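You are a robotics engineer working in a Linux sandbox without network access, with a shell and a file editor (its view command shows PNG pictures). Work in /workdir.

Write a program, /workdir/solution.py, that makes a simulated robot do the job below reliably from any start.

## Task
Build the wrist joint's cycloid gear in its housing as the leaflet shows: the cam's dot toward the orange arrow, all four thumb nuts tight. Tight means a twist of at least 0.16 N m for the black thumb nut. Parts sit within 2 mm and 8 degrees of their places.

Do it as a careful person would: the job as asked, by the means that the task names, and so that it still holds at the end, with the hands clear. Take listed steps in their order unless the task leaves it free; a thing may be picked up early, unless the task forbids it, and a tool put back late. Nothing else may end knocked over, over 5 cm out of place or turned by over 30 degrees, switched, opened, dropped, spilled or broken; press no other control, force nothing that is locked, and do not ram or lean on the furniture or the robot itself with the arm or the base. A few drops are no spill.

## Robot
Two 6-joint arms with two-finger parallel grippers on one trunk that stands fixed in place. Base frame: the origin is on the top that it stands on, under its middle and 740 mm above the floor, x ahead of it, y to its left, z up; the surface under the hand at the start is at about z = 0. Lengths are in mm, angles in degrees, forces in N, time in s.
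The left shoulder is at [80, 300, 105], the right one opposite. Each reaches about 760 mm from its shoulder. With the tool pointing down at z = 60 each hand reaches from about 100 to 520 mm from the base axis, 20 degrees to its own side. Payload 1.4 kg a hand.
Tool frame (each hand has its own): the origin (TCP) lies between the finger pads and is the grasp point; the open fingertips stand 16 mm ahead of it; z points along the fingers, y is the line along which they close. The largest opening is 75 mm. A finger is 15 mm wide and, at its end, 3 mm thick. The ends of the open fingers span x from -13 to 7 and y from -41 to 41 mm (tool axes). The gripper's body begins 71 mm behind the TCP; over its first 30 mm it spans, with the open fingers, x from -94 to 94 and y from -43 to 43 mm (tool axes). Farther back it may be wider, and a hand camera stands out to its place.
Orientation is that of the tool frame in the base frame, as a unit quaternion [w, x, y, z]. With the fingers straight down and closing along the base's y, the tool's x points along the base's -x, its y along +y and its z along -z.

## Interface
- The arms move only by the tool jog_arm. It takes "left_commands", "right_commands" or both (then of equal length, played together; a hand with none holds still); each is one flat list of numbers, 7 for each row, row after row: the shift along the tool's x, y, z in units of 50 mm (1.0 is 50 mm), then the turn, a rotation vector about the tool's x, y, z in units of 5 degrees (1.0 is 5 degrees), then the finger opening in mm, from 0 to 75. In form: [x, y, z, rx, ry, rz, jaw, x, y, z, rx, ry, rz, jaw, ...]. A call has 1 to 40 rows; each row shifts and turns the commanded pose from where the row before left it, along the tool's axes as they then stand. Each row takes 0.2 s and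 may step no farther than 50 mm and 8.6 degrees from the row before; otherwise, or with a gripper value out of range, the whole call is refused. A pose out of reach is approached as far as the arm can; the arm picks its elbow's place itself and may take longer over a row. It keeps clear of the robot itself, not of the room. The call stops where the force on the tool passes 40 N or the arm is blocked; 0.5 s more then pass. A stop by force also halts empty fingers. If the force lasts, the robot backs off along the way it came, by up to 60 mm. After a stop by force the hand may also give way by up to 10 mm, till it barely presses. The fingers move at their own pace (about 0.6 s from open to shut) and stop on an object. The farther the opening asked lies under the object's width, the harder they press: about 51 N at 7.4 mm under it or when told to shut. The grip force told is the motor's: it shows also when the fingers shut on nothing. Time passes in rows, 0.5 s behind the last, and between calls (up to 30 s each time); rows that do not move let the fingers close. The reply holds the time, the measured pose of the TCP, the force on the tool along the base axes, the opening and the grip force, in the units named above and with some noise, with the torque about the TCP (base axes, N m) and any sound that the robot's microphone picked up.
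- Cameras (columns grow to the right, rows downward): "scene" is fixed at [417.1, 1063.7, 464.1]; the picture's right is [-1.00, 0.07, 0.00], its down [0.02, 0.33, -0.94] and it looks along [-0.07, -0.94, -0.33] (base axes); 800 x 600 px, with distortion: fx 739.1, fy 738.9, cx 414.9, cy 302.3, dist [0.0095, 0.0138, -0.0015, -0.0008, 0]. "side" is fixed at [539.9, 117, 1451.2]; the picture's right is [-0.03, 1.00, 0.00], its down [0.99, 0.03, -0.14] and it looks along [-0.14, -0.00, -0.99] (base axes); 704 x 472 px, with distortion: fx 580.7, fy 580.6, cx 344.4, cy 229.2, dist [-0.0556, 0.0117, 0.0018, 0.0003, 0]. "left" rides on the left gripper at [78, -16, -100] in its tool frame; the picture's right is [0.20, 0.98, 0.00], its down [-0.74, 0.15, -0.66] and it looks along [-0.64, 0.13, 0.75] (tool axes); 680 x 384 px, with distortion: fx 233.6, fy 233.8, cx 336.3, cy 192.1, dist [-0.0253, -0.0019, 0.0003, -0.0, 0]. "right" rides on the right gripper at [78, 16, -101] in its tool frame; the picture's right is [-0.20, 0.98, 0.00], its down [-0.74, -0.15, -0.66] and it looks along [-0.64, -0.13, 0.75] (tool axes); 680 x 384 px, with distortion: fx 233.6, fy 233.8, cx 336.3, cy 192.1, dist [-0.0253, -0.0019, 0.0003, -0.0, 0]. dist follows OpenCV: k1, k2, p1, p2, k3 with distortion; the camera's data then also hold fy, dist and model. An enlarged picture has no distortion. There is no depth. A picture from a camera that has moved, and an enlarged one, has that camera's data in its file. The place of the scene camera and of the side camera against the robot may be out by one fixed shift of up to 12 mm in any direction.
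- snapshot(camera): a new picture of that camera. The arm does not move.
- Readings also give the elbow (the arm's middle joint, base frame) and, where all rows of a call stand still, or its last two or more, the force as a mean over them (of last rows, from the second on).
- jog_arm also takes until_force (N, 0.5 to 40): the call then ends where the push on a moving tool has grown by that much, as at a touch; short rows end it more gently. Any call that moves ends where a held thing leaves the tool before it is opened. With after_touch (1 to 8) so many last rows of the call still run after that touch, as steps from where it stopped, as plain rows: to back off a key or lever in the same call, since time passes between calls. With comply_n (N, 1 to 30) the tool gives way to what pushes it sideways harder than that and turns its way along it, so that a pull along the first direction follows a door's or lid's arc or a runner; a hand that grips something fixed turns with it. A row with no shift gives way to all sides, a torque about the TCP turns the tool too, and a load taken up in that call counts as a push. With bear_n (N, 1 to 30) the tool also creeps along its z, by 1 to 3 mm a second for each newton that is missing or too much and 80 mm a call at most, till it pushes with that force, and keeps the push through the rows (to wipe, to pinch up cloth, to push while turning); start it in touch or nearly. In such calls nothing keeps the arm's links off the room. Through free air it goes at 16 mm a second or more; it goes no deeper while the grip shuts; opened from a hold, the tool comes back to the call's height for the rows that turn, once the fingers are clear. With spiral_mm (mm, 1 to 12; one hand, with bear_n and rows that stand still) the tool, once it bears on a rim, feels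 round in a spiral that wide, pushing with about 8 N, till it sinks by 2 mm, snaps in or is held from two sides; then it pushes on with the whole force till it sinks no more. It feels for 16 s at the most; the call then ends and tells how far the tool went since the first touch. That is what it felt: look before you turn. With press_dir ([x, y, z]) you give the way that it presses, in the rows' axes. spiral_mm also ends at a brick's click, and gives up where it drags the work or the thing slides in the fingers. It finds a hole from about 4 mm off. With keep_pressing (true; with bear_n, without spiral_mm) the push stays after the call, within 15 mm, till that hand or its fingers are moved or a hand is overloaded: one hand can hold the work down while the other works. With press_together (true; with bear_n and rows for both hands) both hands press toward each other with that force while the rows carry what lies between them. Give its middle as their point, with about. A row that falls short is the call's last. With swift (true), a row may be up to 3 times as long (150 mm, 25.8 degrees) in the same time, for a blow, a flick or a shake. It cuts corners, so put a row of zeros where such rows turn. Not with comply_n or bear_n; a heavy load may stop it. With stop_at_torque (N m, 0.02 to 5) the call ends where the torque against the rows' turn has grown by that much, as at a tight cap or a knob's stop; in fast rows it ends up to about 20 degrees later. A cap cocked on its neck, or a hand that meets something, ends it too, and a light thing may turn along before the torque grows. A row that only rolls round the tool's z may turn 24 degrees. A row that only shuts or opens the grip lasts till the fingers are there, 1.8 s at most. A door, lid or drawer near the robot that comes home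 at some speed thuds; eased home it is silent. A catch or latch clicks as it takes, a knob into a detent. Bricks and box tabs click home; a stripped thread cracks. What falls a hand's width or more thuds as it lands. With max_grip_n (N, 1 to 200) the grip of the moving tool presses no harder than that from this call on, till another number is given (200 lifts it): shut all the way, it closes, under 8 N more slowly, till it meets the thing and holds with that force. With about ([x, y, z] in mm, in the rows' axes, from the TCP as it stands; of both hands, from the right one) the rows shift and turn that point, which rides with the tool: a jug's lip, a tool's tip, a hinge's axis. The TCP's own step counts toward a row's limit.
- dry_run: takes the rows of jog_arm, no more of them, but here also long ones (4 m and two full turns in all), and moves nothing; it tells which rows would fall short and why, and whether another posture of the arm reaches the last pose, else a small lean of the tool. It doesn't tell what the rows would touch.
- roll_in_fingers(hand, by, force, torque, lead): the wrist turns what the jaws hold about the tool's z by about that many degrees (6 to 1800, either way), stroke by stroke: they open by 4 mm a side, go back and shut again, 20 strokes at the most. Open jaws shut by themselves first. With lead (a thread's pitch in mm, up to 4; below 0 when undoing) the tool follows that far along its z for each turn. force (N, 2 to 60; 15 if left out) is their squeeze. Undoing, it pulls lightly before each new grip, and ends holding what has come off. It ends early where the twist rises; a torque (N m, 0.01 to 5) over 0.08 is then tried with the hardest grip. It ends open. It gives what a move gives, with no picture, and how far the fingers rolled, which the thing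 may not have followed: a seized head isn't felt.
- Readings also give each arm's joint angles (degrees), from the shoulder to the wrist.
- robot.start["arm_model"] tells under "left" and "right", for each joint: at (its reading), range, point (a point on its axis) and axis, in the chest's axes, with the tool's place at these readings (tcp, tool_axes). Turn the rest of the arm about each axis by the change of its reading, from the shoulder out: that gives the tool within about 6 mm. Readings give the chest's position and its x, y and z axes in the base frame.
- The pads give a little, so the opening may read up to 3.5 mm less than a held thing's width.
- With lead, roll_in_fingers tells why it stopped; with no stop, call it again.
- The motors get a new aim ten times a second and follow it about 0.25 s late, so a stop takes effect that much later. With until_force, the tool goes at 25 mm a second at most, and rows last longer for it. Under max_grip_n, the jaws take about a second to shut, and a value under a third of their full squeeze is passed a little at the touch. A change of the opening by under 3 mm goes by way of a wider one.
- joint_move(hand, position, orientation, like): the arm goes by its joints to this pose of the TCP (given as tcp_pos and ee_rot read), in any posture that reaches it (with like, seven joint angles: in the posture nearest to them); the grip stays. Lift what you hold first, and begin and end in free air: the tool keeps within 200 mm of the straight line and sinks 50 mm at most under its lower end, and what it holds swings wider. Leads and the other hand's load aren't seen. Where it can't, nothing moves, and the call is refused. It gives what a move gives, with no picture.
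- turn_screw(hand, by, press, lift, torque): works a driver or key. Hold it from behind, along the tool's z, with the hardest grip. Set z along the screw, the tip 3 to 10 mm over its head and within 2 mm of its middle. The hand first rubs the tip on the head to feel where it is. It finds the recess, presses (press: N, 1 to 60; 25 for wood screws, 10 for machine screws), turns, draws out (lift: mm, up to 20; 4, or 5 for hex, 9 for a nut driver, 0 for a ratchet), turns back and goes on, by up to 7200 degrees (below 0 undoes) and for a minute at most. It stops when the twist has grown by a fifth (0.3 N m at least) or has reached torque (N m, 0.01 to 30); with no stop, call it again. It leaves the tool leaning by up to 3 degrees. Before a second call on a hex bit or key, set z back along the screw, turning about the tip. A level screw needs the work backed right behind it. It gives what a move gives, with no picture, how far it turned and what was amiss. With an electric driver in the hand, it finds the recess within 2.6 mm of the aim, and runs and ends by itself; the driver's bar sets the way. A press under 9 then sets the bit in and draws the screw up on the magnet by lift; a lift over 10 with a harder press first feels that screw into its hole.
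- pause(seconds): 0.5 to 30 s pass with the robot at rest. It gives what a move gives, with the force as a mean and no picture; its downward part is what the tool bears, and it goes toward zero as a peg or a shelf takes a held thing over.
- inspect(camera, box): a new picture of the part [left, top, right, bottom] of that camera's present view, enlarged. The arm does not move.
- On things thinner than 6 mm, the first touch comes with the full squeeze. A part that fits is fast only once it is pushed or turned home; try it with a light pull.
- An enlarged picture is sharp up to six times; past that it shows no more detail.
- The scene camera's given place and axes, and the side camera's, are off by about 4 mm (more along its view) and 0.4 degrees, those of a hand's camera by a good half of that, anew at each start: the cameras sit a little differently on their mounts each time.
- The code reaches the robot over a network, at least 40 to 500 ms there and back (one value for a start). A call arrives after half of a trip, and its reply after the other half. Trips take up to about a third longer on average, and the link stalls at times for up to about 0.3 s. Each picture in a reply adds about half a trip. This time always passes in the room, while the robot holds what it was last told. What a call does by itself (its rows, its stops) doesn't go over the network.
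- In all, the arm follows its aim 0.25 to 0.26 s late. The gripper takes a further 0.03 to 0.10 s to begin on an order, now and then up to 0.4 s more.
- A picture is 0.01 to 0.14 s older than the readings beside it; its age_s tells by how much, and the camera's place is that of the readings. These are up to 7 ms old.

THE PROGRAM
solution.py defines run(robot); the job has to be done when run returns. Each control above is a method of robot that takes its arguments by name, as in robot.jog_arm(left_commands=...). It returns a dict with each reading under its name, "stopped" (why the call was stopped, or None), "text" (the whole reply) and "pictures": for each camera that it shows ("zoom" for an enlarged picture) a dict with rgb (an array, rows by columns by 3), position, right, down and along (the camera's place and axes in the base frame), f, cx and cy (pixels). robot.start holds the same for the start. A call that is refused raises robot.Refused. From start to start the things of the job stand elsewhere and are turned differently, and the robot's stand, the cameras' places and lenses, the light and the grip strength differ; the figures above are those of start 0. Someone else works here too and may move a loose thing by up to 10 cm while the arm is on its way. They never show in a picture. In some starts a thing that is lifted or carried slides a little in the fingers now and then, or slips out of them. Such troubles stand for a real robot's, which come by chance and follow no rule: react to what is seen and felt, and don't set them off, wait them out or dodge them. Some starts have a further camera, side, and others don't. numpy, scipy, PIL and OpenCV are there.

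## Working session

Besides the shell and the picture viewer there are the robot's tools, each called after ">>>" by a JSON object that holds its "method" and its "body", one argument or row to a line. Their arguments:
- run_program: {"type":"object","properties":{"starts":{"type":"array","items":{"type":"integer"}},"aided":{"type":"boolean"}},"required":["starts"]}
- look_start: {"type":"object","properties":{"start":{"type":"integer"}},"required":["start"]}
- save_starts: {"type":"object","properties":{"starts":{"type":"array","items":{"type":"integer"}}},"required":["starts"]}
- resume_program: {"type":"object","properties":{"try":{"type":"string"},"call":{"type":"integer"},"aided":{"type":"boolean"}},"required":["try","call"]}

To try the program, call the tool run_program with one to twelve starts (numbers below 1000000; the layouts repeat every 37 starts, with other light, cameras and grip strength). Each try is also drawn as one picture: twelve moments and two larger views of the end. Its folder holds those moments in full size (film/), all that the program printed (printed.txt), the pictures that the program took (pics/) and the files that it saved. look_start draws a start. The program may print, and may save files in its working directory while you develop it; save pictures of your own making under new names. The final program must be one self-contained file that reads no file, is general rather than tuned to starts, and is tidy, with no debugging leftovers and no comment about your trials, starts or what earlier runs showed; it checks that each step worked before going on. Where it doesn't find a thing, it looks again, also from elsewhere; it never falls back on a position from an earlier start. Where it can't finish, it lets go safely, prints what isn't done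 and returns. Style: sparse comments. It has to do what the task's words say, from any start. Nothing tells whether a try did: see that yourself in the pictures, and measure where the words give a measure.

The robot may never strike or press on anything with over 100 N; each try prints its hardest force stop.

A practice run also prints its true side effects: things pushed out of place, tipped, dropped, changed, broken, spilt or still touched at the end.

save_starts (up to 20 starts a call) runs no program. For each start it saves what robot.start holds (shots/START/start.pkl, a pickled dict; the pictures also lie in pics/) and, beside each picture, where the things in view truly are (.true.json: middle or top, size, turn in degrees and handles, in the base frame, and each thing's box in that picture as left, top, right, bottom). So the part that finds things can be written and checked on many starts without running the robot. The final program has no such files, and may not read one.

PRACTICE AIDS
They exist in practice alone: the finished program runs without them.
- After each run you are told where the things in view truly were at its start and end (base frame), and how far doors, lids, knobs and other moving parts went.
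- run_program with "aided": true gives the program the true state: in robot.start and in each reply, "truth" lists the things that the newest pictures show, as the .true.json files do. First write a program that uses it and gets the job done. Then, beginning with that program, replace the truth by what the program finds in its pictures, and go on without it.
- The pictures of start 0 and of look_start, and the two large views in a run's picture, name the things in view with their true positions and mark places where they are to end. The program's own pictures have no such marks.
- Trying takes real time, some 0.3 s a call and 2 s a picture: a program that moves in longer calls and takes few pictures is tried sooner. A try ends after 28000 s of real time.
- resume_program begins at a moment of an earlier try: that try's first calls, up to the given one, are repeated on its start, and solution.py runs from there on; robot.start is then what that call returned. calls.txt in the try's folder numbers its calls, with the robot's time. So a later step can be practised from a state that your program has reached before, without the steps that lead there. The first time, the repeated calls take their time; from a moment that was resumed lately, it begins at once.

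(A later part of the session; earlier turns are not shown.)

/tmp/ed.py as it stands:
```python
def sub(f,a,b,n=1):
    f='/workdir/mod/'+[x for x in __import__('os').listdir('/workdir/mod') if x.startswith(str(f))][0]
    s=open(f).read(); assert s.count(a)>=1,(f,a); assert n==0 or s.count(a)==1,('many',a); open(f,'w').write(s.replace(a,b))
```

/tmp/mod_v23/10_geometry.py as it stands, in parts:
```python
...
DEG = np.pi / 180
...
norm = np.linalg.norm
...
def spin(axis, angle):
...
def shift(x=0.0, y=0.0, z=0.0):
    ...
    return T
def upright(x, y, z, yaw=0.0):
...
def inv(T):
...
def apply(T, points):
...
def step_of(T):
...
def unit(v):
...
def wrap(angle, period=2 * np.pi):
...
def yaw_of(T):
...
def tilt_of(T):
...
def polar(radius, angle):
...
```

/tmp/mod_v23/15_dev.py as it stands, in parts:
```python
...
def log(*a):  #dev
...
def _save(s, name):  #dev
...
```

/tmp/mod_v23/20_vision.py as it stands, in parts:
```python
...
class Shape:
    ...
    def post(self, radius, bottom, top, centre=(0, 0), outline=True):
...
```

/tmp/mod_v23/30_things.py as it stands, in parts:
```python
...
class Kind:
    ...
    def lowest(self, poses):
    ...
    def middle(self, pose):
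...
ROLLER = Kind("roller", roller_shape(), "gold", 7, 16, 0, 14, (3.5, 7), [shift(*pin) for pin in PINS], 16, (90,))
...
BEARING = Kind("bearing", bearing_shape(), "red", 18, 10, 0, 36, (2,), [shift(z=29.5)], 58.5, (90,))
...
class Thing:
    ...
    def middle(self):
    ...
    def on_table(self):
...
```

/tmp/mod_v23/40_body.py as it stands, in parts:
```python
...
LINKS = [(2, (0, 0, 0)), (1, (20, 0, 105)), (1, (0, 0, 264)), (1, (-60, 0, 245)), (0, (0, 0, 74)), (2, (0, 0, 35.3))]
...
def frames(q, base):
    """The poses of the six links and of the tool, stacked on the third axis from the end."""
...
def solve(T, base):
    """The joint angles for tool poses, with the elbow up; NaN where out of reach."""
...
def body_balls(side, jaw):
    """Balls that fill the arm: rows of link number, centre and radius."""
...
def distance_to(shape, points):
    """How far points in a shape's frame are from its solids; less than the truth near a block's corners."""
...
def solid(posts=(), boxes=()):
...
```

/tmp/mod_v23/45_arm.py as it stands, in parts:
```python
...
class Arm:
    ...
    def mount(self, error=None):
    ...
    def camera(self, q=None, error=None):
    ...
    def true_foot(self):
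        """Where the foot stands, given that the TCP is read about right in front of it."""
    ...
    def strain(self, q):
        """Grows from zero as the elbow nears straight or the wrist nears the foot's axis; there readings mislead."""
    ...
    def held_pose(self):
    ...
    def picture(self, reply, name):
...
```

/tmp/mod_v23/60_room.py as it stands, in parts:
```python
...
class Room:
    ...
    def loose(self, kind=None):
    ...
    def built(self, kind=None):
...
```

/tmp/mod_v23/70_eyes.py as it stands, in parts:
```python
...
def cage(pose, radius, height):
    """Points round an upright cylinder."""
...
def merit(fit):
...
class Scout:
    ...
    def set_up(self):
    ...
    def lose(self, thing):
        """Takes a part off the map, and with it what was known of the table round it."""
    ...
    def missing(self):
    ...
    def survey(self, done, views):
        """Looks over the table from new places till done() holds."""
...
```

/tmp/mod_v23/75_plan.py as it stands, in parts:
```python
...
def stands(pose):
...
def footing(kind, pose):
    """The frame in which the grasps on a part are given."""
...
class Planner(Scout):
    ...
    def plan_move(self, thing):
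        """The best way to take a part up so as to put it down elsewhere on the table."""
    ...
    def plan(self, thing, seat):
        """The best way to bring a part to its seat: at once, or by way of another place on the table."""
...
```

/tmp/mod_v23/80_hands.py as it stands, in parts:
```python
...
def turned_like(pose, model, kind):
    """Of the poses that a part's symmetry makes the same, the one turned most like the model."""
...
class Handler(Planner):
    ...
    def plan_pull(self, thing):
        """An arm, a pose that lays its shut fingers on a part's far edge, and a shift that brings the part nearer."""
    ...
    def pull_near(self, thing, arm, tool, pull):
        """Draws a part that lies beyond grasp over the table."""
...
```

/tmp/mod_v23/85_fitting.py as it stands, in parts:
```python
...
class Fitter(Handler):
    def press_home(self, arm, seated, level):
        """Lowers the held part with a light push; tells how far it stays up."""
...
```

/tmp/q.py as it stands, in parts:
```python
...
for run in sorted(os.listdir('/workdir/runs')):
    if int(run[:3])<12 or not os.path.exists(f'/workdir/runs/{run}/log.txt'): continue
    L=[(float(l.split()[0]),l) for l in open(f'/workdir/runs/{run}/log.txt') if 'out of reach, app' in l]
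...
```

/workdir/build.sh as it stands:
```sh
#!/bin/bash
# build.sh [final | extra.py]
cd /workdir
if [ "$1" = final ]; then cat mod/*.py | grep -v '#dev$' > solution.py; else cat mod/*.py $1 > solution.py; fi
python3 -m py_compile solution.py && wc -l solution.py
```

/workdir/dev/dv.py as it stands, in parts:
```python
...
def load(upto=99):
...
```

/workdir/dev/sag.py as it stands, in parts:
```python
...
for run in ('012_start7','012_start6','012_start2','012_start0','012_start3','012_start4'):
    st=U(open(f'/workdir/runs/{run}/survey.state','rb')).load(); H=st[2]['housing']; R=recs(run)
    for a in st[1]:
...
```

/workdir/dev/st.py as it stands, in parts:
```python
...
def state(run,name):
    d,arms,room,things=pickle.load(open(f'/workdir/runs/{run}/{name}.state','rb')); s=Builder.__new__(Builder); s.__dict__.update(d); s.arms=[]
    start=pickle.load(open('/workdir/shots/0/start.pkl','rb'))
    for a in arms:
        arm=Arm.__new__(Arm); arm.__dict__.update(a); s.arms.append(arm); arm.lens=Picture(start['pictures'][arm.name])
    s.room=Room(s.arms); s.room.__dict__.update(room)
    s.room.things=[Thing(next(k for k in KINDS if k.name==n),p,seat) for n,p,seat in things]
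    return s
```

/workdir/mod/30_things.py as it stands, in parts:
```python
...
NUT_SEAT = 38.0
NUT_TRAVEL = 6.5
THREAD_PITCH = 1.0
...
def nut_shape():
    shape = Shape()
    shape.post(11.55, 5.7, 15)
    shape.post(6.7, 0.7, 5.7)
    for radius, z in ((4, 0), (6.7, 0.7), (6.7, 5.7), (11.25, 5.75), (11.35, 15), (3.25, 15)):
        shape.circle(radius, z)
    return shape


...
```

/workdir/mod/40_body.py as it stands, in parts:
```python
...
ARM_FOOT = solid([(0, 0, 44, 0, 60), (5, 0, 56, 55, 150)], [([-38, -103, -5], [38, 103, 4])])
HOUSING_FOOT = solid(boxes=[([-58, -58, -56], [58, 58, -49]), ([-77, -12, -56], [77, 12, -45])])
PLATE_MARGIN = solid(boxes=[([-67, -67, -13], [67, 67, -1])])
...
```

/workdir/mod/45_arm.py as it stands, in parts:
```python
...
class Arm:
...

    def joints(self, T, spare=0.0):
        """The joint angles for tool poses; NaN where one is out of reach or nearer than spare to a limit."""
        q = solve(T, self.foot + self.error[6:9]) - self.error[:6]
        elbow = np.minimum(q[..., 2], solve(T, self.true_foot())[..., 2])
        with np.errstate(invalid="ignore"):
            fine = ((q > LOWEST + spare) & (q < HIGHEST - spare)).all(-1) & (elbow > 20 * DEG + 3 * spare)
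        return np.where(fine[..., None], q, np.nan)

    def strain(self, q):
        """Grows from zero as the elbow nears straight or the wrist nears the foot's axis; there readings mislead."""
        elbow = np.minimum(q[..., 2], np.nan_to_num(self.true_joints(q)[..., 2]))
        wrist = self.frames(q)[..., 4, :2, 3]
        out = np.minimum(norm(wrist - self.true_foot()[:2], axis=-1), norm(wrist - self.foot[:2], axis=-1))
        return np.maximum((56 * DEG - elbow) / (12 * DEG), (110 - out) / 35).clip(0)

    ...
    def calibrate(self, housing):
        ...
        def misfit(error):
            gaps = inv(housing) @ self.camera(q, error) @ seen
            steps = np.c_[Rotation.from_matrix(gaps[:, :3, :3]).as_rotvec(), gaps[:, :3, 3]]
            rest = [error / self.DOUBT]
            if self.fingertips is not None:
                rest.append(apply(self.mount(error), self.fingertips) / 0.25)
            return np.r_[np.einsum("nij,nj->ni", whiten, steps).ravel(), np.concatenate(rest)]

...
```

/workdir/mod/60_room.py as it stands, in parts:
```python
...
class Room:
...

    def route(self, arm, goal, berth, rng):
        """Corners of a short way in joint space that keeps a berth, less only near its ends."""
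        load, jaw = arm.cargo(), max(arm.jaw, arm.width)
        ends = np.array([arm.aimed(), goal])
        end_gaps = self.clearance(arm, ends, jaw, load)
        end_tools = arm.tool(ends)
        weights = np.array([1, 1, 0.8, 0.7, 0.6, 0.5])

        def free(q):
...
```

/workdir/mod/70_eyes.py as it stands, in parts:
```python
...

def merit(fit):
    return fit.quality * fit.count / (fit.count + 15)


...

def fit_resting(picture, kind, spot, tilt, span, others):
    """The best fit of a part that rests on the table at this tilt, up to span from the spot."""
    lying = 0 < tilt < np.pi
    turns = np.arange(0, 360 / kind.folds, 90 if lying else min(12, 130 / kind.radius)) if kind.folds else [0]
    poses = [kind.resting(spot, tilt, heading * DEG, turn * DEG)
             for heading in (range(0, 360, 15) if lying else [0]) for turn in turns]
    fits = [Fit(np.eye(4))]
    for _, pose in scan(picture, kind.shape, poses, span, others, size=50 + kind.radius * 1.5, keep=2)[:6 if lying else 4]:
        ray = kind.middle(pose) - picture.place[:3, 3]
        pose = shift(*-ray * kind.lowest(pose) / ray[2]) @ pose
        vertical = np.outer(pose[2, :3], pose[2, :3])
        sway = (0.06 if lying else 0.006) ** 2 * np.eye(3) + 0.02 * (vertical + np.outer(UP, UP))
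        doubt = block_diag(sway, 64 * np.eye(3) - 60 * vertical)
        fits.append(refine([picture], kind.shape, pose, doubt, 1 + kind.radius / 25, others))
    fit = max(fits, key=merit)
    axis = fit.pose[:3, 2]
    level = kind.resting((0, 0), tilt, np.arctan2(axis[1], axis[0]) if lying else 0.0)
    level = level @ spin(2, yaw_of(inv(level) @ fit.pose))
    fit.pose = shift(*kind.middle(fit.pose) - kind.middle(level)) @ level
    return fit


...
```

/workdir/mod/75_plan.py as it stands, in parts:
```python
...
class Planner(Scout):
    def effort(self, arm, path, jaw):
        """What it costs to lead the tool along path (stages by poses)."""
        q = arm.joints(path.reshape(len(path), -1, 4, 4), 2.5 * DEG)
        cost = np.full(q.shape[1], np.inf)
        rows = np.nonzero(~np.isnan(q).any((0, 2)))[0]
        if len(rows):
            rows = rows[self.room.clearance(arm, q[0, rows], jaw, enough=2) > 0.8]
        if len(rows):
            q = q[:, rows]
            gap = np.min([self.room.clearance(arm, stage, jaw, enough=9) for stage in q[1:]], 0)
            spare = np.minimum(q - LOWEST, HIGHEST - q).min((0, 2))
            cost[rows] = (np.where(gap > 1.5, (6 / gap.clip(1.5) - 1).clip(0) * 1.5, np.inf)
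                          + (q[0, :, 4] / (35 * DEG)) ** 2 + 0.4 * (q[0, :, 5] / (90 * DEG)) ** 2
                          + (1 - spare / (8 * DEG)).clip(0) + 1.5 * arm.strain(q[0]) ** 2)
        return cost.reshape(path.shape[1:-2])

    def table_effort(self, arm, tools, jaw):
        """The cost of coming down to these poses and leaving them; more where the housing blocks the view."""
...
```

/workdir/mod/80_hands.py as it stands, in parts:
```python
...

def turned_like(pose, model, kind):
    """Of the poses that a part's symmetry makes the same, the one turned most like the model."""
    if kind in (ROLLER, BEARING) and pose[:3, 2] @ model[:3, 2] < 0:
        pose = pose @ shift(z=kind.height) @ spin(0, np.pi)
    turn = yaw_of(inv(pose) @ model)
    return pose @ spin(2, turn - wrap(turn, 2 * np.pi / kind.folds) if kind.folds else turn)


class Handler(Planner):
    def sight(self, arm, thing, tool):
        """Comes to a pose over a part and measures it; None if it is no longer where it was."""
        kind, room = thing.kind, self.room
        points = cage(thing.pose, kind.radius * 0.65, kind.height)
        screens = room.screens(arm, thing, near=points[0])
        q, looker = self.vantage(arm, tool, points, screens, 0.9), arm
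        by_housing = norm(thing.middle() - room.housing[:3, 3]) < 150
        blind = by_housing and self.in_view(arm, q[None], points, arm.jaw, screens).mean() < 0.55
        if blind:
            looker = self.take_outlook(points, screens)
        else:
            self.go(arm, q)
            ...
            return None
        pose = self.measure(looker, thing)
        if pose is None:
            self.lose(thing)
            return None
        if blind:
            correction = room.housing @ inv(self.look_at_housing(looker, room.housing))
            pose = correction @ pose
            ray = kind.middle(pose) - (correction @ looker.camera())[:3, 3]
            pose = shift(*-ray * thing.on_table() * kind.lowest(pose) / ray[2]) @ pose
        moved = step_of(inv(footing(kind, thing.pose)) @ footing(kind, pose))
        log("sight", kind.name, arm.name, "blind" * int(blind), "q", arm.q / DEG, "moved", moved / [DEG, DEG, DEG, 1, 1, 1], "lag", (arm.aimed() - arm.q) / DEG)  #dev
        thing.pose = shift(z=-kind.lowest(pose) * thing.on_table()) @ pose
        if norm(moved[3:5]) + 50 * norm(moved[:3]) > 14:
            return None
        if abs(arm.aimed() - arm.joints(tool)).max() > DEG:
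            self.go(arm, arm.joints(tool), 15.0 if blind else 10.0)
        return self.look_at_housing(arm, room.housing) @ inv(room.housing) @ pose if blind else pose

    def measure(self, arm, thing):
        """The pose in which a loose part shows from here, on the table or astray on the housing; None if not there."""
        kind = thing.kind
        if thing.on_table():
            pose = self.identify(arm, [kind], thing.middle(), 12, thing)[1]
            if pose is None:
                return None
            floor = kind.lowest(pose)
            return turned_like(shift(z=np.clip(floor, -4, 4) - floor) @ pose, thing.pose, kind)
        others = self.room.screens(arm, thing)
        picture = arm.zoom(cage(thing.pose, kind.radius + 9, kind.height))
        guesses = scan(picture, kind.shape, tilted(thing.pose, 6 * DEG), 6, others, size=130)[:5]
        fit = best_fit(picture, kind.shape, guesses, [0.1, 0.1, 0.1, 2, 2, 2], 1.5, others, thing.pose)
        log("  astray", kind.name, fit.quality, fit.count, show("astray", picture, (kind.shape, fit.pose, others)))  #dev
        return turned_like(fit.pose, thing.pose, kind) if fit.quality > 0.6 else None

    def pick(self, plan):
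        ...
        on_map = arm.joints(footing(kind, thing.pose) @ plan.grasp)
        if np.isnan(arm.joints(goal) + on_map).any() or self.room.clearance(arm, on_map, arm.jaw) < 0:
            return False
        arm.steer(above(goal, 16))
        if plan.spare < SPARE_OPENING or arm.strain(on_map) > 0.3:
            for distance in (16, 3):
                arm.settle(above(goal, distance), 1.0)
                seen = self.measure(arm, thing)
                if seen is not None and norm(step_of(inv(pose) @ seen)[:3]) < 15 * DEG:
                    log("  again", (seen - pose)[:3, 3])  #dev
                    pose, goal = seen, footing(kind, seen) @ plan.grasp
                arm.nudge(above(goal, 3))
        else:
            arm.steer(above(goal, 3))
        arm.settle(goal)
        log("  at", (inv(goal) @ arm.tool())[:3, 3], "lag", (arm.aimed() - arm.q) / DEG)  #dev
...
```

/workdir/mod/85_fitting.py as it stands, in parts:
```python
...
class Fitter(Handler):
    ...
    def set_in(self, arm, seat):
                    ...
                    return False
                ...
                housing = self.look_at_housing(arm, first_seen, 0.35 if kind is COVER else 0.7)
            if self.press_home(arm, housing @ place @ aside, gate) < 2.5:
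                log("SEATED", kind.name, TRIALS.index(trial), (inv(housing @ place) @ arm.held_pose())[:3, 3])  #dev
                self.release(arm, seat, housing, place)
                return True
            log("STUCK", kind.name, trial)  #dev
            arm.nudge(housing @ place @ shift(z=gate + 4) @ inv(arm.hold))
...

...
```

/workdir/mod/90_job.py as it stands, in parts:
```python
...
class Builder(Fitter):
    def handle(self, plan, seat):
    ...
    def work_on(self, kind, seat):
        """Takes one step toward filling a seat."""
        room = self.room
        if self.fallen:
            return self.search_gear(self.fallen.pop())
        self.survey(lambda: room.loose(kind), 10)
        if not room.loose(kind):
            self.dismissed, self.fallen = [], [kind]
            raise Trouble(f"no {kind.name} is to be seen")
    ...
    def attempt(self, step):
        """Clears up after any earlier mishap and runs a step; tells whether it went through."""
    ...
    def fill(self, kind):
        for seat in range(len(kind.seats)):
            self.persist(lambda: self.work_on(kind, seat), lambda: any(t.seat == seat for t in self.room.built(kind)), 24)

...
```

```bash
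cd /workdir; cat > /tmp/c.py <<'E'
import sys; sys.path.insert(0,'/workdir/dev')
from st import *
from scipy.optimize import least_squares
def jac(F):
    ax=np.stack([F[...,k,:3,LINKS[k][0]] for k in range(6)],-2); return np.concatenate([np.cross(ax,F[...,6:,:3,3]-F[...,:6,:3,3])/1000,ax],-1).swapaxes(-1,-2)
def model(kind,arm,q,e):
    if kind=='A': return frames(q+e[:6],arm.foot+e[6:9])[:,6]
    J=jac(frames(q+(e[:6] if kind=='C' else 0),arm.foot)); dq=(J.swapaxes(1,2)@np.linalg.solve(J@J.swapaxes(1,2)+1e-4*np.eye(6),np.r_[e[6:9]/1000,0,0,0][None,:,None]))[...,0]
    return frames(q+e[:6]+dq,arm.foot)[:,6]
for run in sorted(os.listdir('/workdir/runs')):
    if run[:3] not in ('023',) or not os.path.exists(f'/workdir/runs/{run}/survey.state'): continue
    s=state(run,'survey'); H=s.room.housing
    for arm in s.arms:
        q=np.array([x[0] for x in arm.sightings]); seen=np.array([x[1] for x in arm.sightings]); W=np.array([x[2] for x in arm.sightings]); row=[]
        for kind in 'ABC':
            def f(x):
                e=x[:15]*arm.DOUBT; Hh=H if kind=='A' else upright(x[15]*5,x[16]*5,0)@H
                g=inv(Hh)@model(kind,arm,q,e)@arm.mount(e)@seen; st=np.c_[Rotation.from_matrix(g[:,:3,:3]).as_rotvec(),g[:,:3,3]]
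                return np.r_[np.einsum('nij,nj->ni',W,st).ravel(),x,apply(arm.mount(e),arm.fingertips)/.25 if arm.fingertips is not None else []]
            r=least_squares(f,np.r_[arm.error/arm.DOUBT,0,0]); row.append('%s %4.0f'%(kind,2*r.cost))
            if kind=='B': e=r.x[:15]*arm.DOUBT
        print(run[9:],arm.name[0],*row,'c',arm.error[6:9].round(0),'B:',e[6:9].round(0),(e[:6]/DEG).round(1),'emin %.0f'%(q[:,2].min()/DEG))
E
python3 /tmp/c.py
```

```text
37 l A   95 B   72 C   82 c [-4. -2. -4.] B: [-10.  -9.  -5.] [-1.   1.  -2.4  1.2 -4.  -1.4] emin 84
37 r A  203 B  201 C  204 c [ 8. -0.  2.] B: [2. 6. 4.] [0.4 0.4 1.  1.  2.4 0.6] emin 67
45 l A  383 B  354 C  268 c [15. -2. -3.] B: [15. 21. -4.] [ 0.3  0.2  0.   3.8 -0.1  4.6] emin 68
45 r A  209 B  198 C  202 c [-0.  4. -3.] B: [-6. 17. -3.] [ 0.   0.8 -1.   0.9  1.5 -0.4] emin 67
46 l A  364 B  342 C  339 c [-12.   4.   0.] B: [-12. -14.   2.] [ 1.   1.3 -0.9 -2.   2.3  0. ] emin 63
46 r A  570 B  498 C  468 c [ 2. -4. -0.] B: [  7. -24.   2.] [-0.8  0.3  0.8  0.6 -1.3  2.2] emin 65
47 l A  398 B  395 C  399 c [-16.   3.   1.] B: [ -2. -15.   2.] [ 0.3  0.8 -0.6 -3.5  0.4  1.6] emin 65
47 r A  331 B  169 C  195 c [-13.  -2.  -2.] B: [-11.  26.  -1.] [-0.1  0.5 -0.6 -2.2  0.4 -0.2] emin 92
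48 l A  239 B  163 C  193 c [-6.  3. -4.] B: [ -9. -22.  -4.] [-0.2  1.1 -2.2  0.5 -1.1 -3.3] emin 73
48 r A  233 B  222 C  206 c [ 4. -2.  1.] B: [  2. -24.   3.] [-0.1  0.4  0.9  0.4  0.5  1.4] emin 61
49 l A  360 B  303 C  305 c [-8.  1. -0.] B: [-14. -22.   2.] [-0.4  0.6  0.4 -2.2 -1.2  1.3] emin 61
49 r A 1240 B 1169 C 1263 c [-30.   0.   2.] B: [-15.  12.   7.] [ 0.2 -0.2  1.  -7.8  2.9  1.3] emin 81
51 l A  499 B  455 C  423 c [10.  4. -3.] B: [-0. 22. -0.] [ 0.4  0.4  0.3  2.1  0.1 -2.8] emin 62
51 r A  202 B  195 C  194 c [18.  8.  2.] B: [ 9. 16. -4.] [-0.4 -0.   0.7  4.7  2.1 -3.8] emin 65
52 l A  117 B   81 C   83 c [13.  6. -7.] B: [14. 19. -6.] [-0.9  0.9 -1.6  4.5 -2.2 -4. ] emin 98
52 r A  136 B  144 C  128 c [-21.  -3.   4.] B: [-6.  6.  3.] [ 0.5  0.3  0.3 -5.2  2.   2.1] emin 62
55 l A  224 B  221 C  221 c [-4.  3.  1.] B: [-6. 15.  3.] [-0.   0.9  0.2 -0.4 -0.6 -1.7] emin 65
55 r A  224 B  212 C  200 c [ 5. -4. -5.] B: [  7. -14.  -5.] [-0.4  0.7 -1.   2.1 -0.9 -2.4] emin 64
64 l A  134 B  131 C  131 c [-6.  1. -3.] B: [ -4. -10.  -2.] [ 0.   0.2 -0.3 -0.9 -0.   0.2] emin 64
64 r A  190 B  136 C  136 c [-5.  1. -2.] B: [-6. 22. -2.] [-0.5  0.7 -1.2 -0.4 -0.6 -4.3] emin 67
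```

```bash
cd /workdir; sed -i "s#or not os.path.exists(f'/workdir/runs/{run}/log.txt')#or not os.path.exists(f'/workdir/runs/{run}/log.txt') or not os.path.exists(f'/workdir/runs/{run}/rec.pkl')#" /tmp/q.py; python3 /tmp/q.py 2>&1 | tail -40 | cut -c1-200; grep -h "body" runs/023_start51/log.txt | head -2 | cut -c1-300; grep -h "take that pose" runs/023*/log.txt | cut -c1-300
```

```text
-1 [ 82  -5 125  55   0  61] 51.3 7.0 tcp 241/359/80 z56 cam 220/405/99 z152 body 251/353/106 z157 j5 246/358/108 z223
1 [-78   9 121  55   9 -51] 33.1 3.0 tcp 248/352/75 z25 cam 226/387/82 z138 body 276/332/113 z116 j5 281/331/123 z182
1 [-77   8 120  56   8 -51] 33.1 4.0 tcp 248/352/77 z29 cam 225/387/82 z140 body 276/333/116 z121 j5 281/332/126 z186
1 [-52 -26 137  78  22 101] 31.0 6.0 tcp 128/491/224 z68 cam 175/561/325 z129 body 136/484/219 z177 j5 143/496/240 z238
1 [-71 -28 148  56 -10 -51] 31.0 7.0 tcp 128/480/204 z22 cam 108/509/206 z105 body 148/469/204 z129 j5 142/468/198 z194
-1 [82 48 49 81  2 89] 31.0 14.0 tcp 474/129/193 z66 cam 484/133/180 z163 body 471/149/208 z167 j5 469/149/206 z233
-1 [ 85  49  47  82 -16 -88] 31.0 4.0 tcp 478/129/200 z68 cam 482/196/256 z142 body 475/127/192 z177 j5 472/135/197 z240
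1 [-59 -26 138  69  -2 -50] 31.0 5.0 tcp 122/486/209 z63 cam 116/494/193 z162 body 150/480/223 z164 j5 152/477/220 z230
-1 [ 79  41  74  37 -20 -38] 24.0 6.0 tcp 521/109/253 z25 cam 432/230/222 z64 body 504/127/240 z133 j5 474/164/225 z188
-1 [ 78  44  68  45 -25 -49] 24.0 4.0 tcp 521/109/253 z26 cam 450/230/244 z66 body 506/127/243 z134 j5 482/163/235 z189
1 [-88  29  87  37   9  22] 33.1 4.0 tcp 467/133/178 z49 cam 360/247/120 z99 body 457/143/169 z158 j5 427/173/146 z216
1 [ -85   42   60   75   -1 -102] 33.1 6.0 tcp 472/128/182 z68 cam 497/135/192 z168 body 456/151/184 z168 j5 453/154/181 z234
1 [ -81   35   73   65    9 -107] 33.1 2.0 tcp 468/132/180 z70 cam 490/124/188 z183 body 440/174/181 z159 j5 433/186/181 z224
1 [-87  30  85  40  13  33] 33.1 7.0 tcp 466/134/179 z53 cam 372/244/142 z103 body 457/144/170 z161 j5 429/172/151 z220
1 [ -85   42   60   75   -1 -102] 33.1 8.0 tcp 471/129/181 z68 cam 496/135/191 z168 body 455/152/184 z168 j5 452/155/180 z234
1 [-101   44   60   74  -13   92] 33.1 6.0 tcp 473/127/180 z69 cam 484/127/210 z184 body 461/162/156 z157 j5 458/173/152 z222
1 [-84  26  92  34  23  44] 33.1 8.0 tcp 466/135/180 z52 cam 384/245/168 z87 body 445/157/165 z159 j5 416/192/154 z213
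1 [ -85   40   64   73    0 -109] 33.1 5.0 tcp 469/131/180 z69 cam 502/126/197 z169 body 447/160/177 z168 j5 444/163/174 z234
1 [ -82   37   70   68    5 -106] 33.1 2.0 tcp 466/134/178 z71 cam 491/128/187 z179 body 442/170/180 z165 j5 436/178/178 z231
1 [-89  29  90  33   4  12] 33.1 5.0 tcp 468/132/179 z41 cam 353/249/100 z90 body 458/142/169 z149 j5 426/174/142 z207
1 [-87  31  81  46  17  43] 33.1 8.0 tcp 466/134/180 z59 cam 387/238/164 z111 body 456/144/171 z168 j5 432/171/157 z227
1 [-85  33  76  52  20  54] 33.1 3.0 tcp 467/133/182 z66 cam 406/231/187 z119 body 458/143/173 z175 j5 437/168/165 z234
1 [-87  30  85  41  13  33] 33.1 5.0 tcp 466/134/179 z52 cam 372/244/143 z103 body 457/143/170 z161 j5 429/172/151 z220
own ok minima tcp 93 cam 34 body 130 j5 111 j4 151
other ok minima tcp 109 cam 127 body 128 j5 143 j4 216
pole ok minima tcp 73 cam 34 body 96 j5 86 j4 93
 942.4  179   ! left hand out of reach, approached as far as the arm can: row 4 (row 4: the arm would meet the robot's body; short by 4.0 mm and 0.0 degrees)
 948.5  179   ! left hand out of reach, approached as far as the arm can: row 19 (row 19: the arm would meet the robot's body; short by 6.0 mm and 3.0 degrees)
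2435.4  292   ! right hand out of reach, approached as far as the arm can: row 1 (row 1: the arm can't take that pose from this posture; short by 0.0 mm and 5.0 degrees)
```

```bash
cd /workdir; cat > /tmp/c.py <<'E'
import sys; sys.path.insert(0,'/workdir/dev')
from st import *
D=pickle.load(open('/tmp/D.pkl','rb')); B=[]
def balls(side,q,jaw):
    b=body_balls(side,jaw); F=frames(q,np.array([60.,300*side,0])); b=b[b[:,0]>=3]
    return np.einsum('nij,nj->ni',F[b[:,0].astype(int),:3,:3],b[:,1:4])+F[b[:,0].astype(int),:3,3],b[:,4]
q=np.array([d[2] for d in D]); side=np.array([d[1] for d in D]); T=frames(q,np.zeros(3))[:,6,:3,3]+np.c_[np.full(len(q),60),300*side,0*side]
near=(T[:,0]<220)&(T[:,2]<160)
sel=[k for k in np.nonzero(near)[0]]; print(len(sel))
bs=[balls(D[k][1],D[k][2],D[k][3]) for k in sel]; bad=np.array([D[k][0] for k in sel])>0; short=np.array([D[k][4] for k in sel]); P=T[sel]
def boxd(p,lo,hi):
    d=np.maximum(lo-p,p-hi); return norm(d.clip(0),axis=1)+d.max(1).clip(None,0)
pole=norm(P[:,:2],axis=1)<120
for h in (5,30,50,65,80,100):
  for xr in ((-38,38),(-38,50),(-38,65)):
    g=np.array([min((boxd(c-(60,y,0),np.array([xr[0],-103,0]),np.array([xr[1],103,h]))-r).min() for y in (300,-300)) for c,r in bs])
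    print(h,xr,'bad',np.sort((g+short)[bad&~pole]).round()[[0,2,5,10,-5,-3,-2,-1]],'ok',np.sort(g[~bad]).round()[[0,3,10,30]])
for k in np.nonzero(bad&pole)[0]: print(P[k].round())
for w in (30,40,54):
  for h in (60,115,200):
    g=np.array([(boxd(c,np.array([-w,-w,0]),np.array([w,w,h]))-r).min() for c,r in bs]); print('pole',w,h,(g+short)[bad&pole].round(),np.sort(g[~bad]).round()[[0,3,10,30]])
E
python3 /tmp/c.py
```

```text
3416
5 (-38, 38) bad [11. 23. 42. 51. 55. 56. 56. 59.] ok [ 9. 14. 20. 29.]
5 (-38, 50) bad [ 9. 13. 42. 51. 54. 55. 56. 59.] ok [ 8.  8. 13. 24.]
5 (-38, 65) bad [ 8.  9. 42. 51. 54. 55. 56. 59.] ok [ 7.  8. 11. 18.]
30 (-38, 38) bad [ 7. 16. 21. 28. 30. 31. 33. 35.] ok [ 1.  2. 10. 15.]
30 (-38, 50) bad [ 3.  5. 21. 28. 30. 31. 31. 35.] ok [-2. -0.  2.  8.]
30 (-38, 65) bad [-10.   4.  21.  28.  30.  31.  31.  35.] ok [-11. -11.  -5.   2.]
50 (-38, 38) bad [ 3.  7. 12. 13. 15. 16. 17. 19.] ok [-3. -1.  4. 10.]
50 (-38, 50) bad [-1.  2. 10. 13. 15. 16. 17. 19.] ok [-6. -4. -2.  1.]
50 (-38, 65) bad [-14.  -0.   9.  13.  15.  16.  17.  19.] ok [-16. -15. -12.  -4.]
65 (-38, 38) bad [ 1.  4.  8. 10. 12. 14. 15. 16.] ok [-4. -3.  1.  6.]
65 (-38, 50) bad [-5. -3.  4. 10. 12. 14. 15. 16.] ok [-11.  -8.  -7.  -1.]
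65 (-38, 65) bad [-16.  -5.   4.  10.  12.  14.  15.  16.] ok [-18. -17. -14.  -8.]
80 (-38, 38) bad [-0.  2.  6.  7. 10. 11. 14. 15.] ok [-6. -6. -2. -0.]
80 (-38, 50) bad [-10.  -8.   2.   7.  10.  11.  14.  15.] ok [-15. -11. -10.  -5.]
80 (-38, 65) bad [-19.  -9.   2.   7.  10.  11.  14.  15.] ok [-22. -21. -17. -13.]
100 (-38, 38) bad [-8. -7.  0.  2.  5.  6.  7.  8.] ok [-20. -20. -13.  -9.]
100 (-38, 50) bad [-18. -12.  -2.   1.   5.   6.   7.   8.] ok [-20. -20. -16. -13.]
100 (-38, 65) bad [-22. -14.  -5.   1.   5.   6.   7.   8.] ok [-27. -25. -22. -18.]
[ 54. -59.  56.]
[54. 52. 25.]
[57. 52. 29.]
pole 30 60 [15. 13. 18.] [ 7. 10. 14. 16.]
pole 30 115 [ 8. 13. 18.] [ 2.  3.  7. 14.]
pole 30 200 [ 6. 13. 18.] [-14. -14. -14.  -8.]
pole 40 60 [4. 1. 5.] [-3. -0.  2.  5.]
pole 40 115 [-2.  1.  5.] [-9. -7. -4.  2.]
pole 40 200 [-5.  1.  5.] [-24. -24. -24. -18.]
pole 54 60 [-10. -13.  -9.] [-13. -12. -11.  -6.]
pole 54 115 [-14. -13.  -9.] [-20. -19. -17. -13.]
pole 54 200 [-19. -13.  -9.] [-38. -38. -38. -30.]
```

```bash
cd /workdir; cat > /tmp/e.py <<'E'
import sys; sys.path.insert(0,'/tmp')
from ed import sub
sub(30,'''    shape.post(11.55, 5.7, 15)
    shape.post(6.7, 0.7, 5.7)
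    for radius, z in ((4, 0), (6.7, 0.7), (6.7, 5.7), (11.25, 5.75), (11.35, 15), (3.25, 15)):''','''    shape.post(11.74, 5.8, 15.2)
    shape.post(6.8, 0.7, 5.8)
    for radius, z in ((4.05, 0), (6.8, 0.7), (6.8, 5.8), (11.43, 5.85), (11.54, 15.2), (3.3, 15.2)):''')
sub(30,'NUT_TRAVEL = 6.5','NUT_TRAVEL = 6.0')
sub(85,'''            if self.press_home(arm, housing @ place @ aside, gate) < 2.5:
''','''            level = self.press_home(arm, housing @ place @ aside, gate)
            if level < 2.8 and norm((inv(housing @ place) @ arm.held_pose())[:2, 3]) < 3.3:
''')
sub(85,'''            log("STUCK", kind.name, trial)  #dev''','''            log("STUCK", kind.name, trial, apply(inv(toward), (inv(housing @ place) @ arm.held_pose())[:3, 3]))  #dev''')
sub(85,'''TRIALS.index(trial), (inv(housing @ place) @ arm.held_pose())[:3, 3])  #dev''','''TRIALS.index(trial), apply(inv(toward), (inv(housing @ place) @ arm.held_pose())[:3, 3]))  #dev''')
sub(70,'''        ray = kind.middle(pose) - picture.place[:3, 3]
        pose = shift(*-ray * kind.lowest(pose) / ray[2]) @ pose
        vertical''','''        pose = toward_table(kind, pose, picture.place[:3, 3])
        vertical''')
sub(70,'''def fit_resting(''','''def toward_table(kind, pose, eye):
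    """Slides a pose along the line of sight onto the table; only part of the way in a flat view."""
    ray = unit(kind.middle(pose) - eye)
    return shift(*-ray * kind.lowest(pose) * ray[2] / max(ray[2] ** 2, 0.2)) @ pose


def fit_resting(''')
sub(80,'''            ray = kind.middle(pose) - (correction @ looker.camera())[:3, 3]
            pose = shift(*-ray * thing.on_table() * kind.lowest(pose) / ray[2]) @ pose
''','''            if thing.on_table():
                pose = toward_table(kind, pose, (correction @ looker.camera())[:3, 3])
''')
# the map keeps a part's identity
t='''def turned_like(pose, model, kind):
    """Of the poses that a part's symmetry makes the same, the one turned most like the model."""
    if kind in (ROLLER, BEARING) and pose[:3, 2] @ model[:3, 2] < 0:
        pose = pose @ shift(z=kind.height) @ spin(0, np.pi)
    turn = yaw_of(inv(pose) @ model)
    return pose @ spin(2, turn - wrap(turn, 2 * np.pi / kind.folds) if kind.folds else turn)


'''
sub(80,t,''); sub(70,'def merit(',t+'def merit(')
sub(70,'''        room = self.room
        for thing in room.loose():
            if norm((thing.middle() - kind.middle(pose))[:2]) < max(kind.radius, thing.kind.radius) * 0.65 + 4:
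                room.things.remove(thing)
        room.things.append(Thing(kind, shift(z=-kind.lowest(pose)) @ pose))
''','''        room, new = self.room, Thing(kind, shift(z=-kind.lowest(pose)) @ pose)
        for thing in room.loose():
            if norm((thing.middle() - new.middle())[:2]) < max(kind.radius, thing.kind.radius) * 0.65 + 8:
                room.things.remove(thing)
                if thing.kind is kind:
                    thing.pose, new = turned_like(new.pose, thing.pose, kind), thing
        room.things.append(new)
''')
sub(80,'''        kind, room = thing.kind, self.room
        points = cage(thing.pose''','''        kind, room, planned = thing.kind, self.room, thing.pose
        points = cage(thing.pose''')
sub(80,'inv(footing(kind, thing.pose)) @ footing(kind, pose))','inv(footing(kind, planned)) @ footing(kind, pose))')
sub(80,'''if seen is not None and norm(step_of(inv(pose) @ seen)[:3]) < 15 * DEG:''','''if seen is not None and norm(step_of(inv(pose) @ seen) * np.repeat([50, 1], 3)) < 14:''')
# reach
sub(45,'''        elbow = np.minimum(q[..., 2], solve(T, self.true_foot())[..., 2])
        with''','''        elbow = np.minimum(self.read_elbow(q), solve(T, self.true_foot())[..., 2])
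        with''')
sub(45,'''        elbow = np.minimum(q[..., 2], np.nan_to_num(''','''        elbow = np.minimum(self.read_elbow(q), np.nan_to_num(''')
sub(45,'''    def joints(self, T''','''    def read_elbow(self, q):
        """The elbow's angle, less a part that is of no use where the readings overstate the reach."""
        overstated = polar(1.0, q[..., 0]) @ (self.true_foot() - self.foot - self.error[6:9])[:2]
        return q[..., 2] - 0.5 * DEG * overstated.clip(0)

    def joints(self, T''')
# the robot's own boxes
sub(40,'''HOUSING_FOOT =''','''BODY_BOXES = solid(boxes=[([-40, -40, 0], [40, 40, 115])]
                   + [([22, y - 103, 0], [98, y + 103, 65]) for y in (-300, 300)])
HOUSING_FOOT =''')
sub(60,'''    def route(''','''    def crowding(self, arm, q, jaw):
        """How deep the hand comes into the space that the robot keeps free round its own body."""
        centres, radii, link = self.balls(arm, q, jaw)
        hand = centres[:, link == 6]
        gaps = distance_to(BODY_BOXES, hand.reshape(-1, 3)).reshape(hand.shape[:2]) - radii[link == 6]
        return (17 - gaps.min(1)).clip(0)

    def route(''')
sub(75,'''1.5 * arm.strain(q[0]) ** 2)
''','''1.5 * arm.strain(q[0]) ** 2)
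            if path[..., 0, 3].min() < 220:
                cost[rows] += 0.5 * np.maximum(*(self.room.crowding(arm, q[stage], jaw) for stage in (0, -1)))
''')
sub(90,'self.room.built(kind)), 24)','self.room.built(kind)), 40)')
E
python3 /tmp/e.py; ./build.sh; cat dev/x_hard.py dev/x_lib.py dev/x_pull.py; grep -n "NUT_TRAVEL" mod/*
```

```text
2361 solution.py
def run(robot):
    b = Builder(robot); b.set_up(); b.survey(lambda: not b.missing(), 14); _save(b, "survey"); room = b.room
    far = lambda t: min(norm(a.foot - t.middle()) for a in b.arms)
    near = lambda t: abs(apply(inv(room.housing), t.middle())[:2]).max()
    out = [k.name for k in b.missing()]
    for _ in range(7):
        L = [t for t in room.loose() if (far(t) > 672 or near(t) < 97) and not t.moves]
        if not L: break
        t = L[0]; plan = b.plan_move(t); log("HARD", t.kind.name, far(t), near(t), plan.cost, plan.spare)
        out.append("%s %.0f %.0f c%.0f" % (t.kind.name[:4], far(t), near(t), plan.cost))
        if np.isfinite(plan.cost): b.attempt(lambda: b.handle(plan, None))
        else:
            pull = b.plan_pull(t) if far(t) > 600 else None
            if pull: b.attempt(lambda: b.pull_near(t, *pull))
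            else: t.moves = 1; out.append("none")
    print(out)
def _load(robot,path):
    d,arms,room,things=_p.load(open(path,'rb')); s=Builder.__new__(Builder); s.__dict__.update(d); s.arms=[]
    for a in arms:
        arm=Arm.__new__(Arm); arm.__dict__.update(a); arm.robot=robot; s.arms.append(arm)
        arm.lens=Picture(robot.snapshot(camera=arm.name)['pictures'][arm.name])
    s.room=Room(s.arms); s.room.__dict__.update(room)
    s.room.things=[Thing(next(k for k in KINDS if k.name==n),p,seat) for n,p,seat in things]
    return s
def _load(robot,path):
    d,arms,room,things=_p.load(open(path,'rb')); s=Builder.__new__(Builder); s.__dict__.update(d); s.arms=[]
    for a in arms:
        arm=Arm.__new__(Arm); arm.__dict__.update(a); arm.robot=robot; s.arms.append(arm)
        arm.lens=Picture(robot.snapshot(camera=arm.name)['pictures'][arm.name])
    s.room=Room(s.arms); s.room.__dict__.update(room)
    s.room.things=[Thing(next(k for k in KINDS if k.name==n),p,seat) for n,p,seat in things]
    return s
def run(robot):
    b=_load(robot,'/workdir/runs/019_start32/survey.state'); room=b.room
    far = lambda t: min(norm(a.foot - t.middle()) for a in b.arms)
    for _ in range(14):
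        b.survey(lambda: NUT not in b.missing(), 5)
        L=[t for t in room.loose(NUT) if far(t)>660 or not stands(t.pose)]
        if not L: break
        t=L[0]; plan=b.plan_move(t); log("HARD",far(t),plan.cost,tilt_of(t.pose)/DEG); print(round(far(t)),"%.0f"%plan.cost,round(tilt_of(t.pose)/DEG),end='; ')
        if np.isfinite(plan.cost): b.attempt(lambda: b.handle(plan, None))
        else:
            pull=b.plan_pull(t)
            if not pull: break
            log("PULL",tilt_of(pull[1])/DEG,pull[2]); b.attempt(lambda: b.pull_near(t,*pull))
mod/30_things.py:12:NUT_TRAVEL = 6.0
mod/30_things.py:162:           [shift(*STUDS[k], NUT_SEAT + NUT_TRAVEL) for k in (0, 2, 1, 3)], STUD_TOP, (46, 90, 180))
```

```bash
cd /workdir; cat > /tmp/c.py <<'E'
import sys; sys.path.insert(0,'/workdir/dev')
from st import *
for run in ('023_start49','023_start55'):
    s=state(run,'survey'); far=lambda t:min(norm(a.foot-t.middle()) for a in s.arms)
    t=max(s.room.loose(),key=far); print(run,t.kind.name,t.pose[:3,3],far(t))
    p0=t.pose; u=unit((t.middle()-s.arms[1].foot)*(1,1,0))
    for d in (-60,-45,-30,-15,-8,0,5,10,20):
        t.pose=shift(*u*d)@p0; t0=time.time(); pull=s.plan_pull(t); m=s.plan_move(t)
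        print(d,round(far(t)),'move %.1f'%m.cost,None if pull is None else (round(180-tilt_of(pull[1])/DEG),(pull[0].joints(pull[1])/DEG).round(),pull[2].round()),round(time.time()-t0,1))
E
python3 /tmp/c.py
```

```text
023_start49 thumb nut [ 766.44 -189.05    0.  ] 715.1382204981982
-60 655 move inf (55, array([ 10.,  60.,  62.,  11., -11., -98.]), array([-78., -34.,   0.])) 6.5
-45 670 move inf (61, array([ 5., 63., 60.,  3., -2., 89.]), array([-84., -13.,   0.])) 4.1
-30 685 move inf (61, array([ 6., 67., 53.,  7.,  2., 91.]), array([-84., -13.,   0.])) 3.1
-15 700 move inf (64, array([ 6., 70., 49.,  4.,  2., 91.]), array([-84., -13.,   0.])) 2.0
-8 707 move inf (67, array([ 5., 73., 46.,  1., -2., 89.]), array([-30.,  -5.,   0.])) 1.8
0 715 move inf (70, array([ 5., 76., 44., -2., -2., 89.]), array([-30.,  -5.,   0.])) 1.2
5 720 move inf (70, array([  8.,  76.,  43.,  -1., -18., -97.]), array([-23., -19.,   0.])) 0.7
10 725 move inf None 0.3
20 735 move inf None 0.3
023_start55 thumb nut [ 771.29 -139.13    0.  ] 729.2919264812092
-60 669 move 6.0 (49, array([ 9., 58., 58., 13., -2., 89.]), array([-83., -19.,   0.])) 6.0
-45 684 move 14.6 (55, array([  9.,  60.,  62.,   2.,  -6., 102.]), array([-83., -19.,   0.])) 6.2
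-30 699 move inf (55, array([  8.,  65.,  52.,   8., -10.,  99.]), array([-83., -19.,   0.])) 3.3
-15 714 move inf (67, array([   7.,   68.,   52.,   -0.,  -40., -110.]), array([-16., -25.,   0.])) 3.0
-8 721 move inf (67, array([   7.,   71.,   47.,    2.,  -40., -110.]), array([-16., -25.,   0.])) 2.5
0 729 move inf (67, array([   8.,   71.,   46.,    0.,  -36., -106.]), array([-16., -25.,   0.])) 1.3
5 734 move inf (67, array([   9.,   74.,   41.,    2.,  -36., -106.]), array([-22., -20.,   0.])) 1.7
10 739 move inf (70, array([   9.,   73.,   46.,   -6.,  -32., -102.]), array([-40., -37.,   0.])) 1.1
20 749 move inf (70, array([   9.,   77.,   38.,   -2.,  -32., -102.]), array([-40., -37.,   0.])) 0.8
```

```bash
cd /workdir; cat > dev/x_hard.py <<'E'
def run(robot):
    b = Builder(robot); b.set_up(); b.survey(lambda: not b.missing(), 14); _save(b, "survey"); room = b.room
    far = lambda t: min(norm(a.foot - t.middle()) for a in b.arms)
    out = [k.name for k in b.missing()]; n = len(room.things)
    for _ in range(16):
        b.survey(lambda: len(room.things) >= n, 5)
        L = [t for t in room.loose() if far(t) > 630 and not t.moves or not stands(t.pose)]
        if not L: break
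        t = max(L, key=far); plan = b.plan_move(t); log("HARD", t.kind.name, far(t), plan.cost, plan.spare)
        out.append("%s%.0f/%.0f/%.0f" % (t.kind.name[0], far(t), tilt_of(t.pose) / DEG, plan.cost))
        if np.isfinite(plan.cost): b.attempt(lambda: b.handle(plan, None))
        else:
            pull = b.plan_pull(t)
            if pull: log("PULL", 180 - tilt_of(pull[1]) / DEG, pull[2]); b.attempt(lambda: b.pull_near(t, *pull))
            else: out.append("none"); b.lose(t)
    print(*out)
E
./build.sh dev/x_hard.py; python3 -c "import solution"
```

```text
2377 solution.py
```

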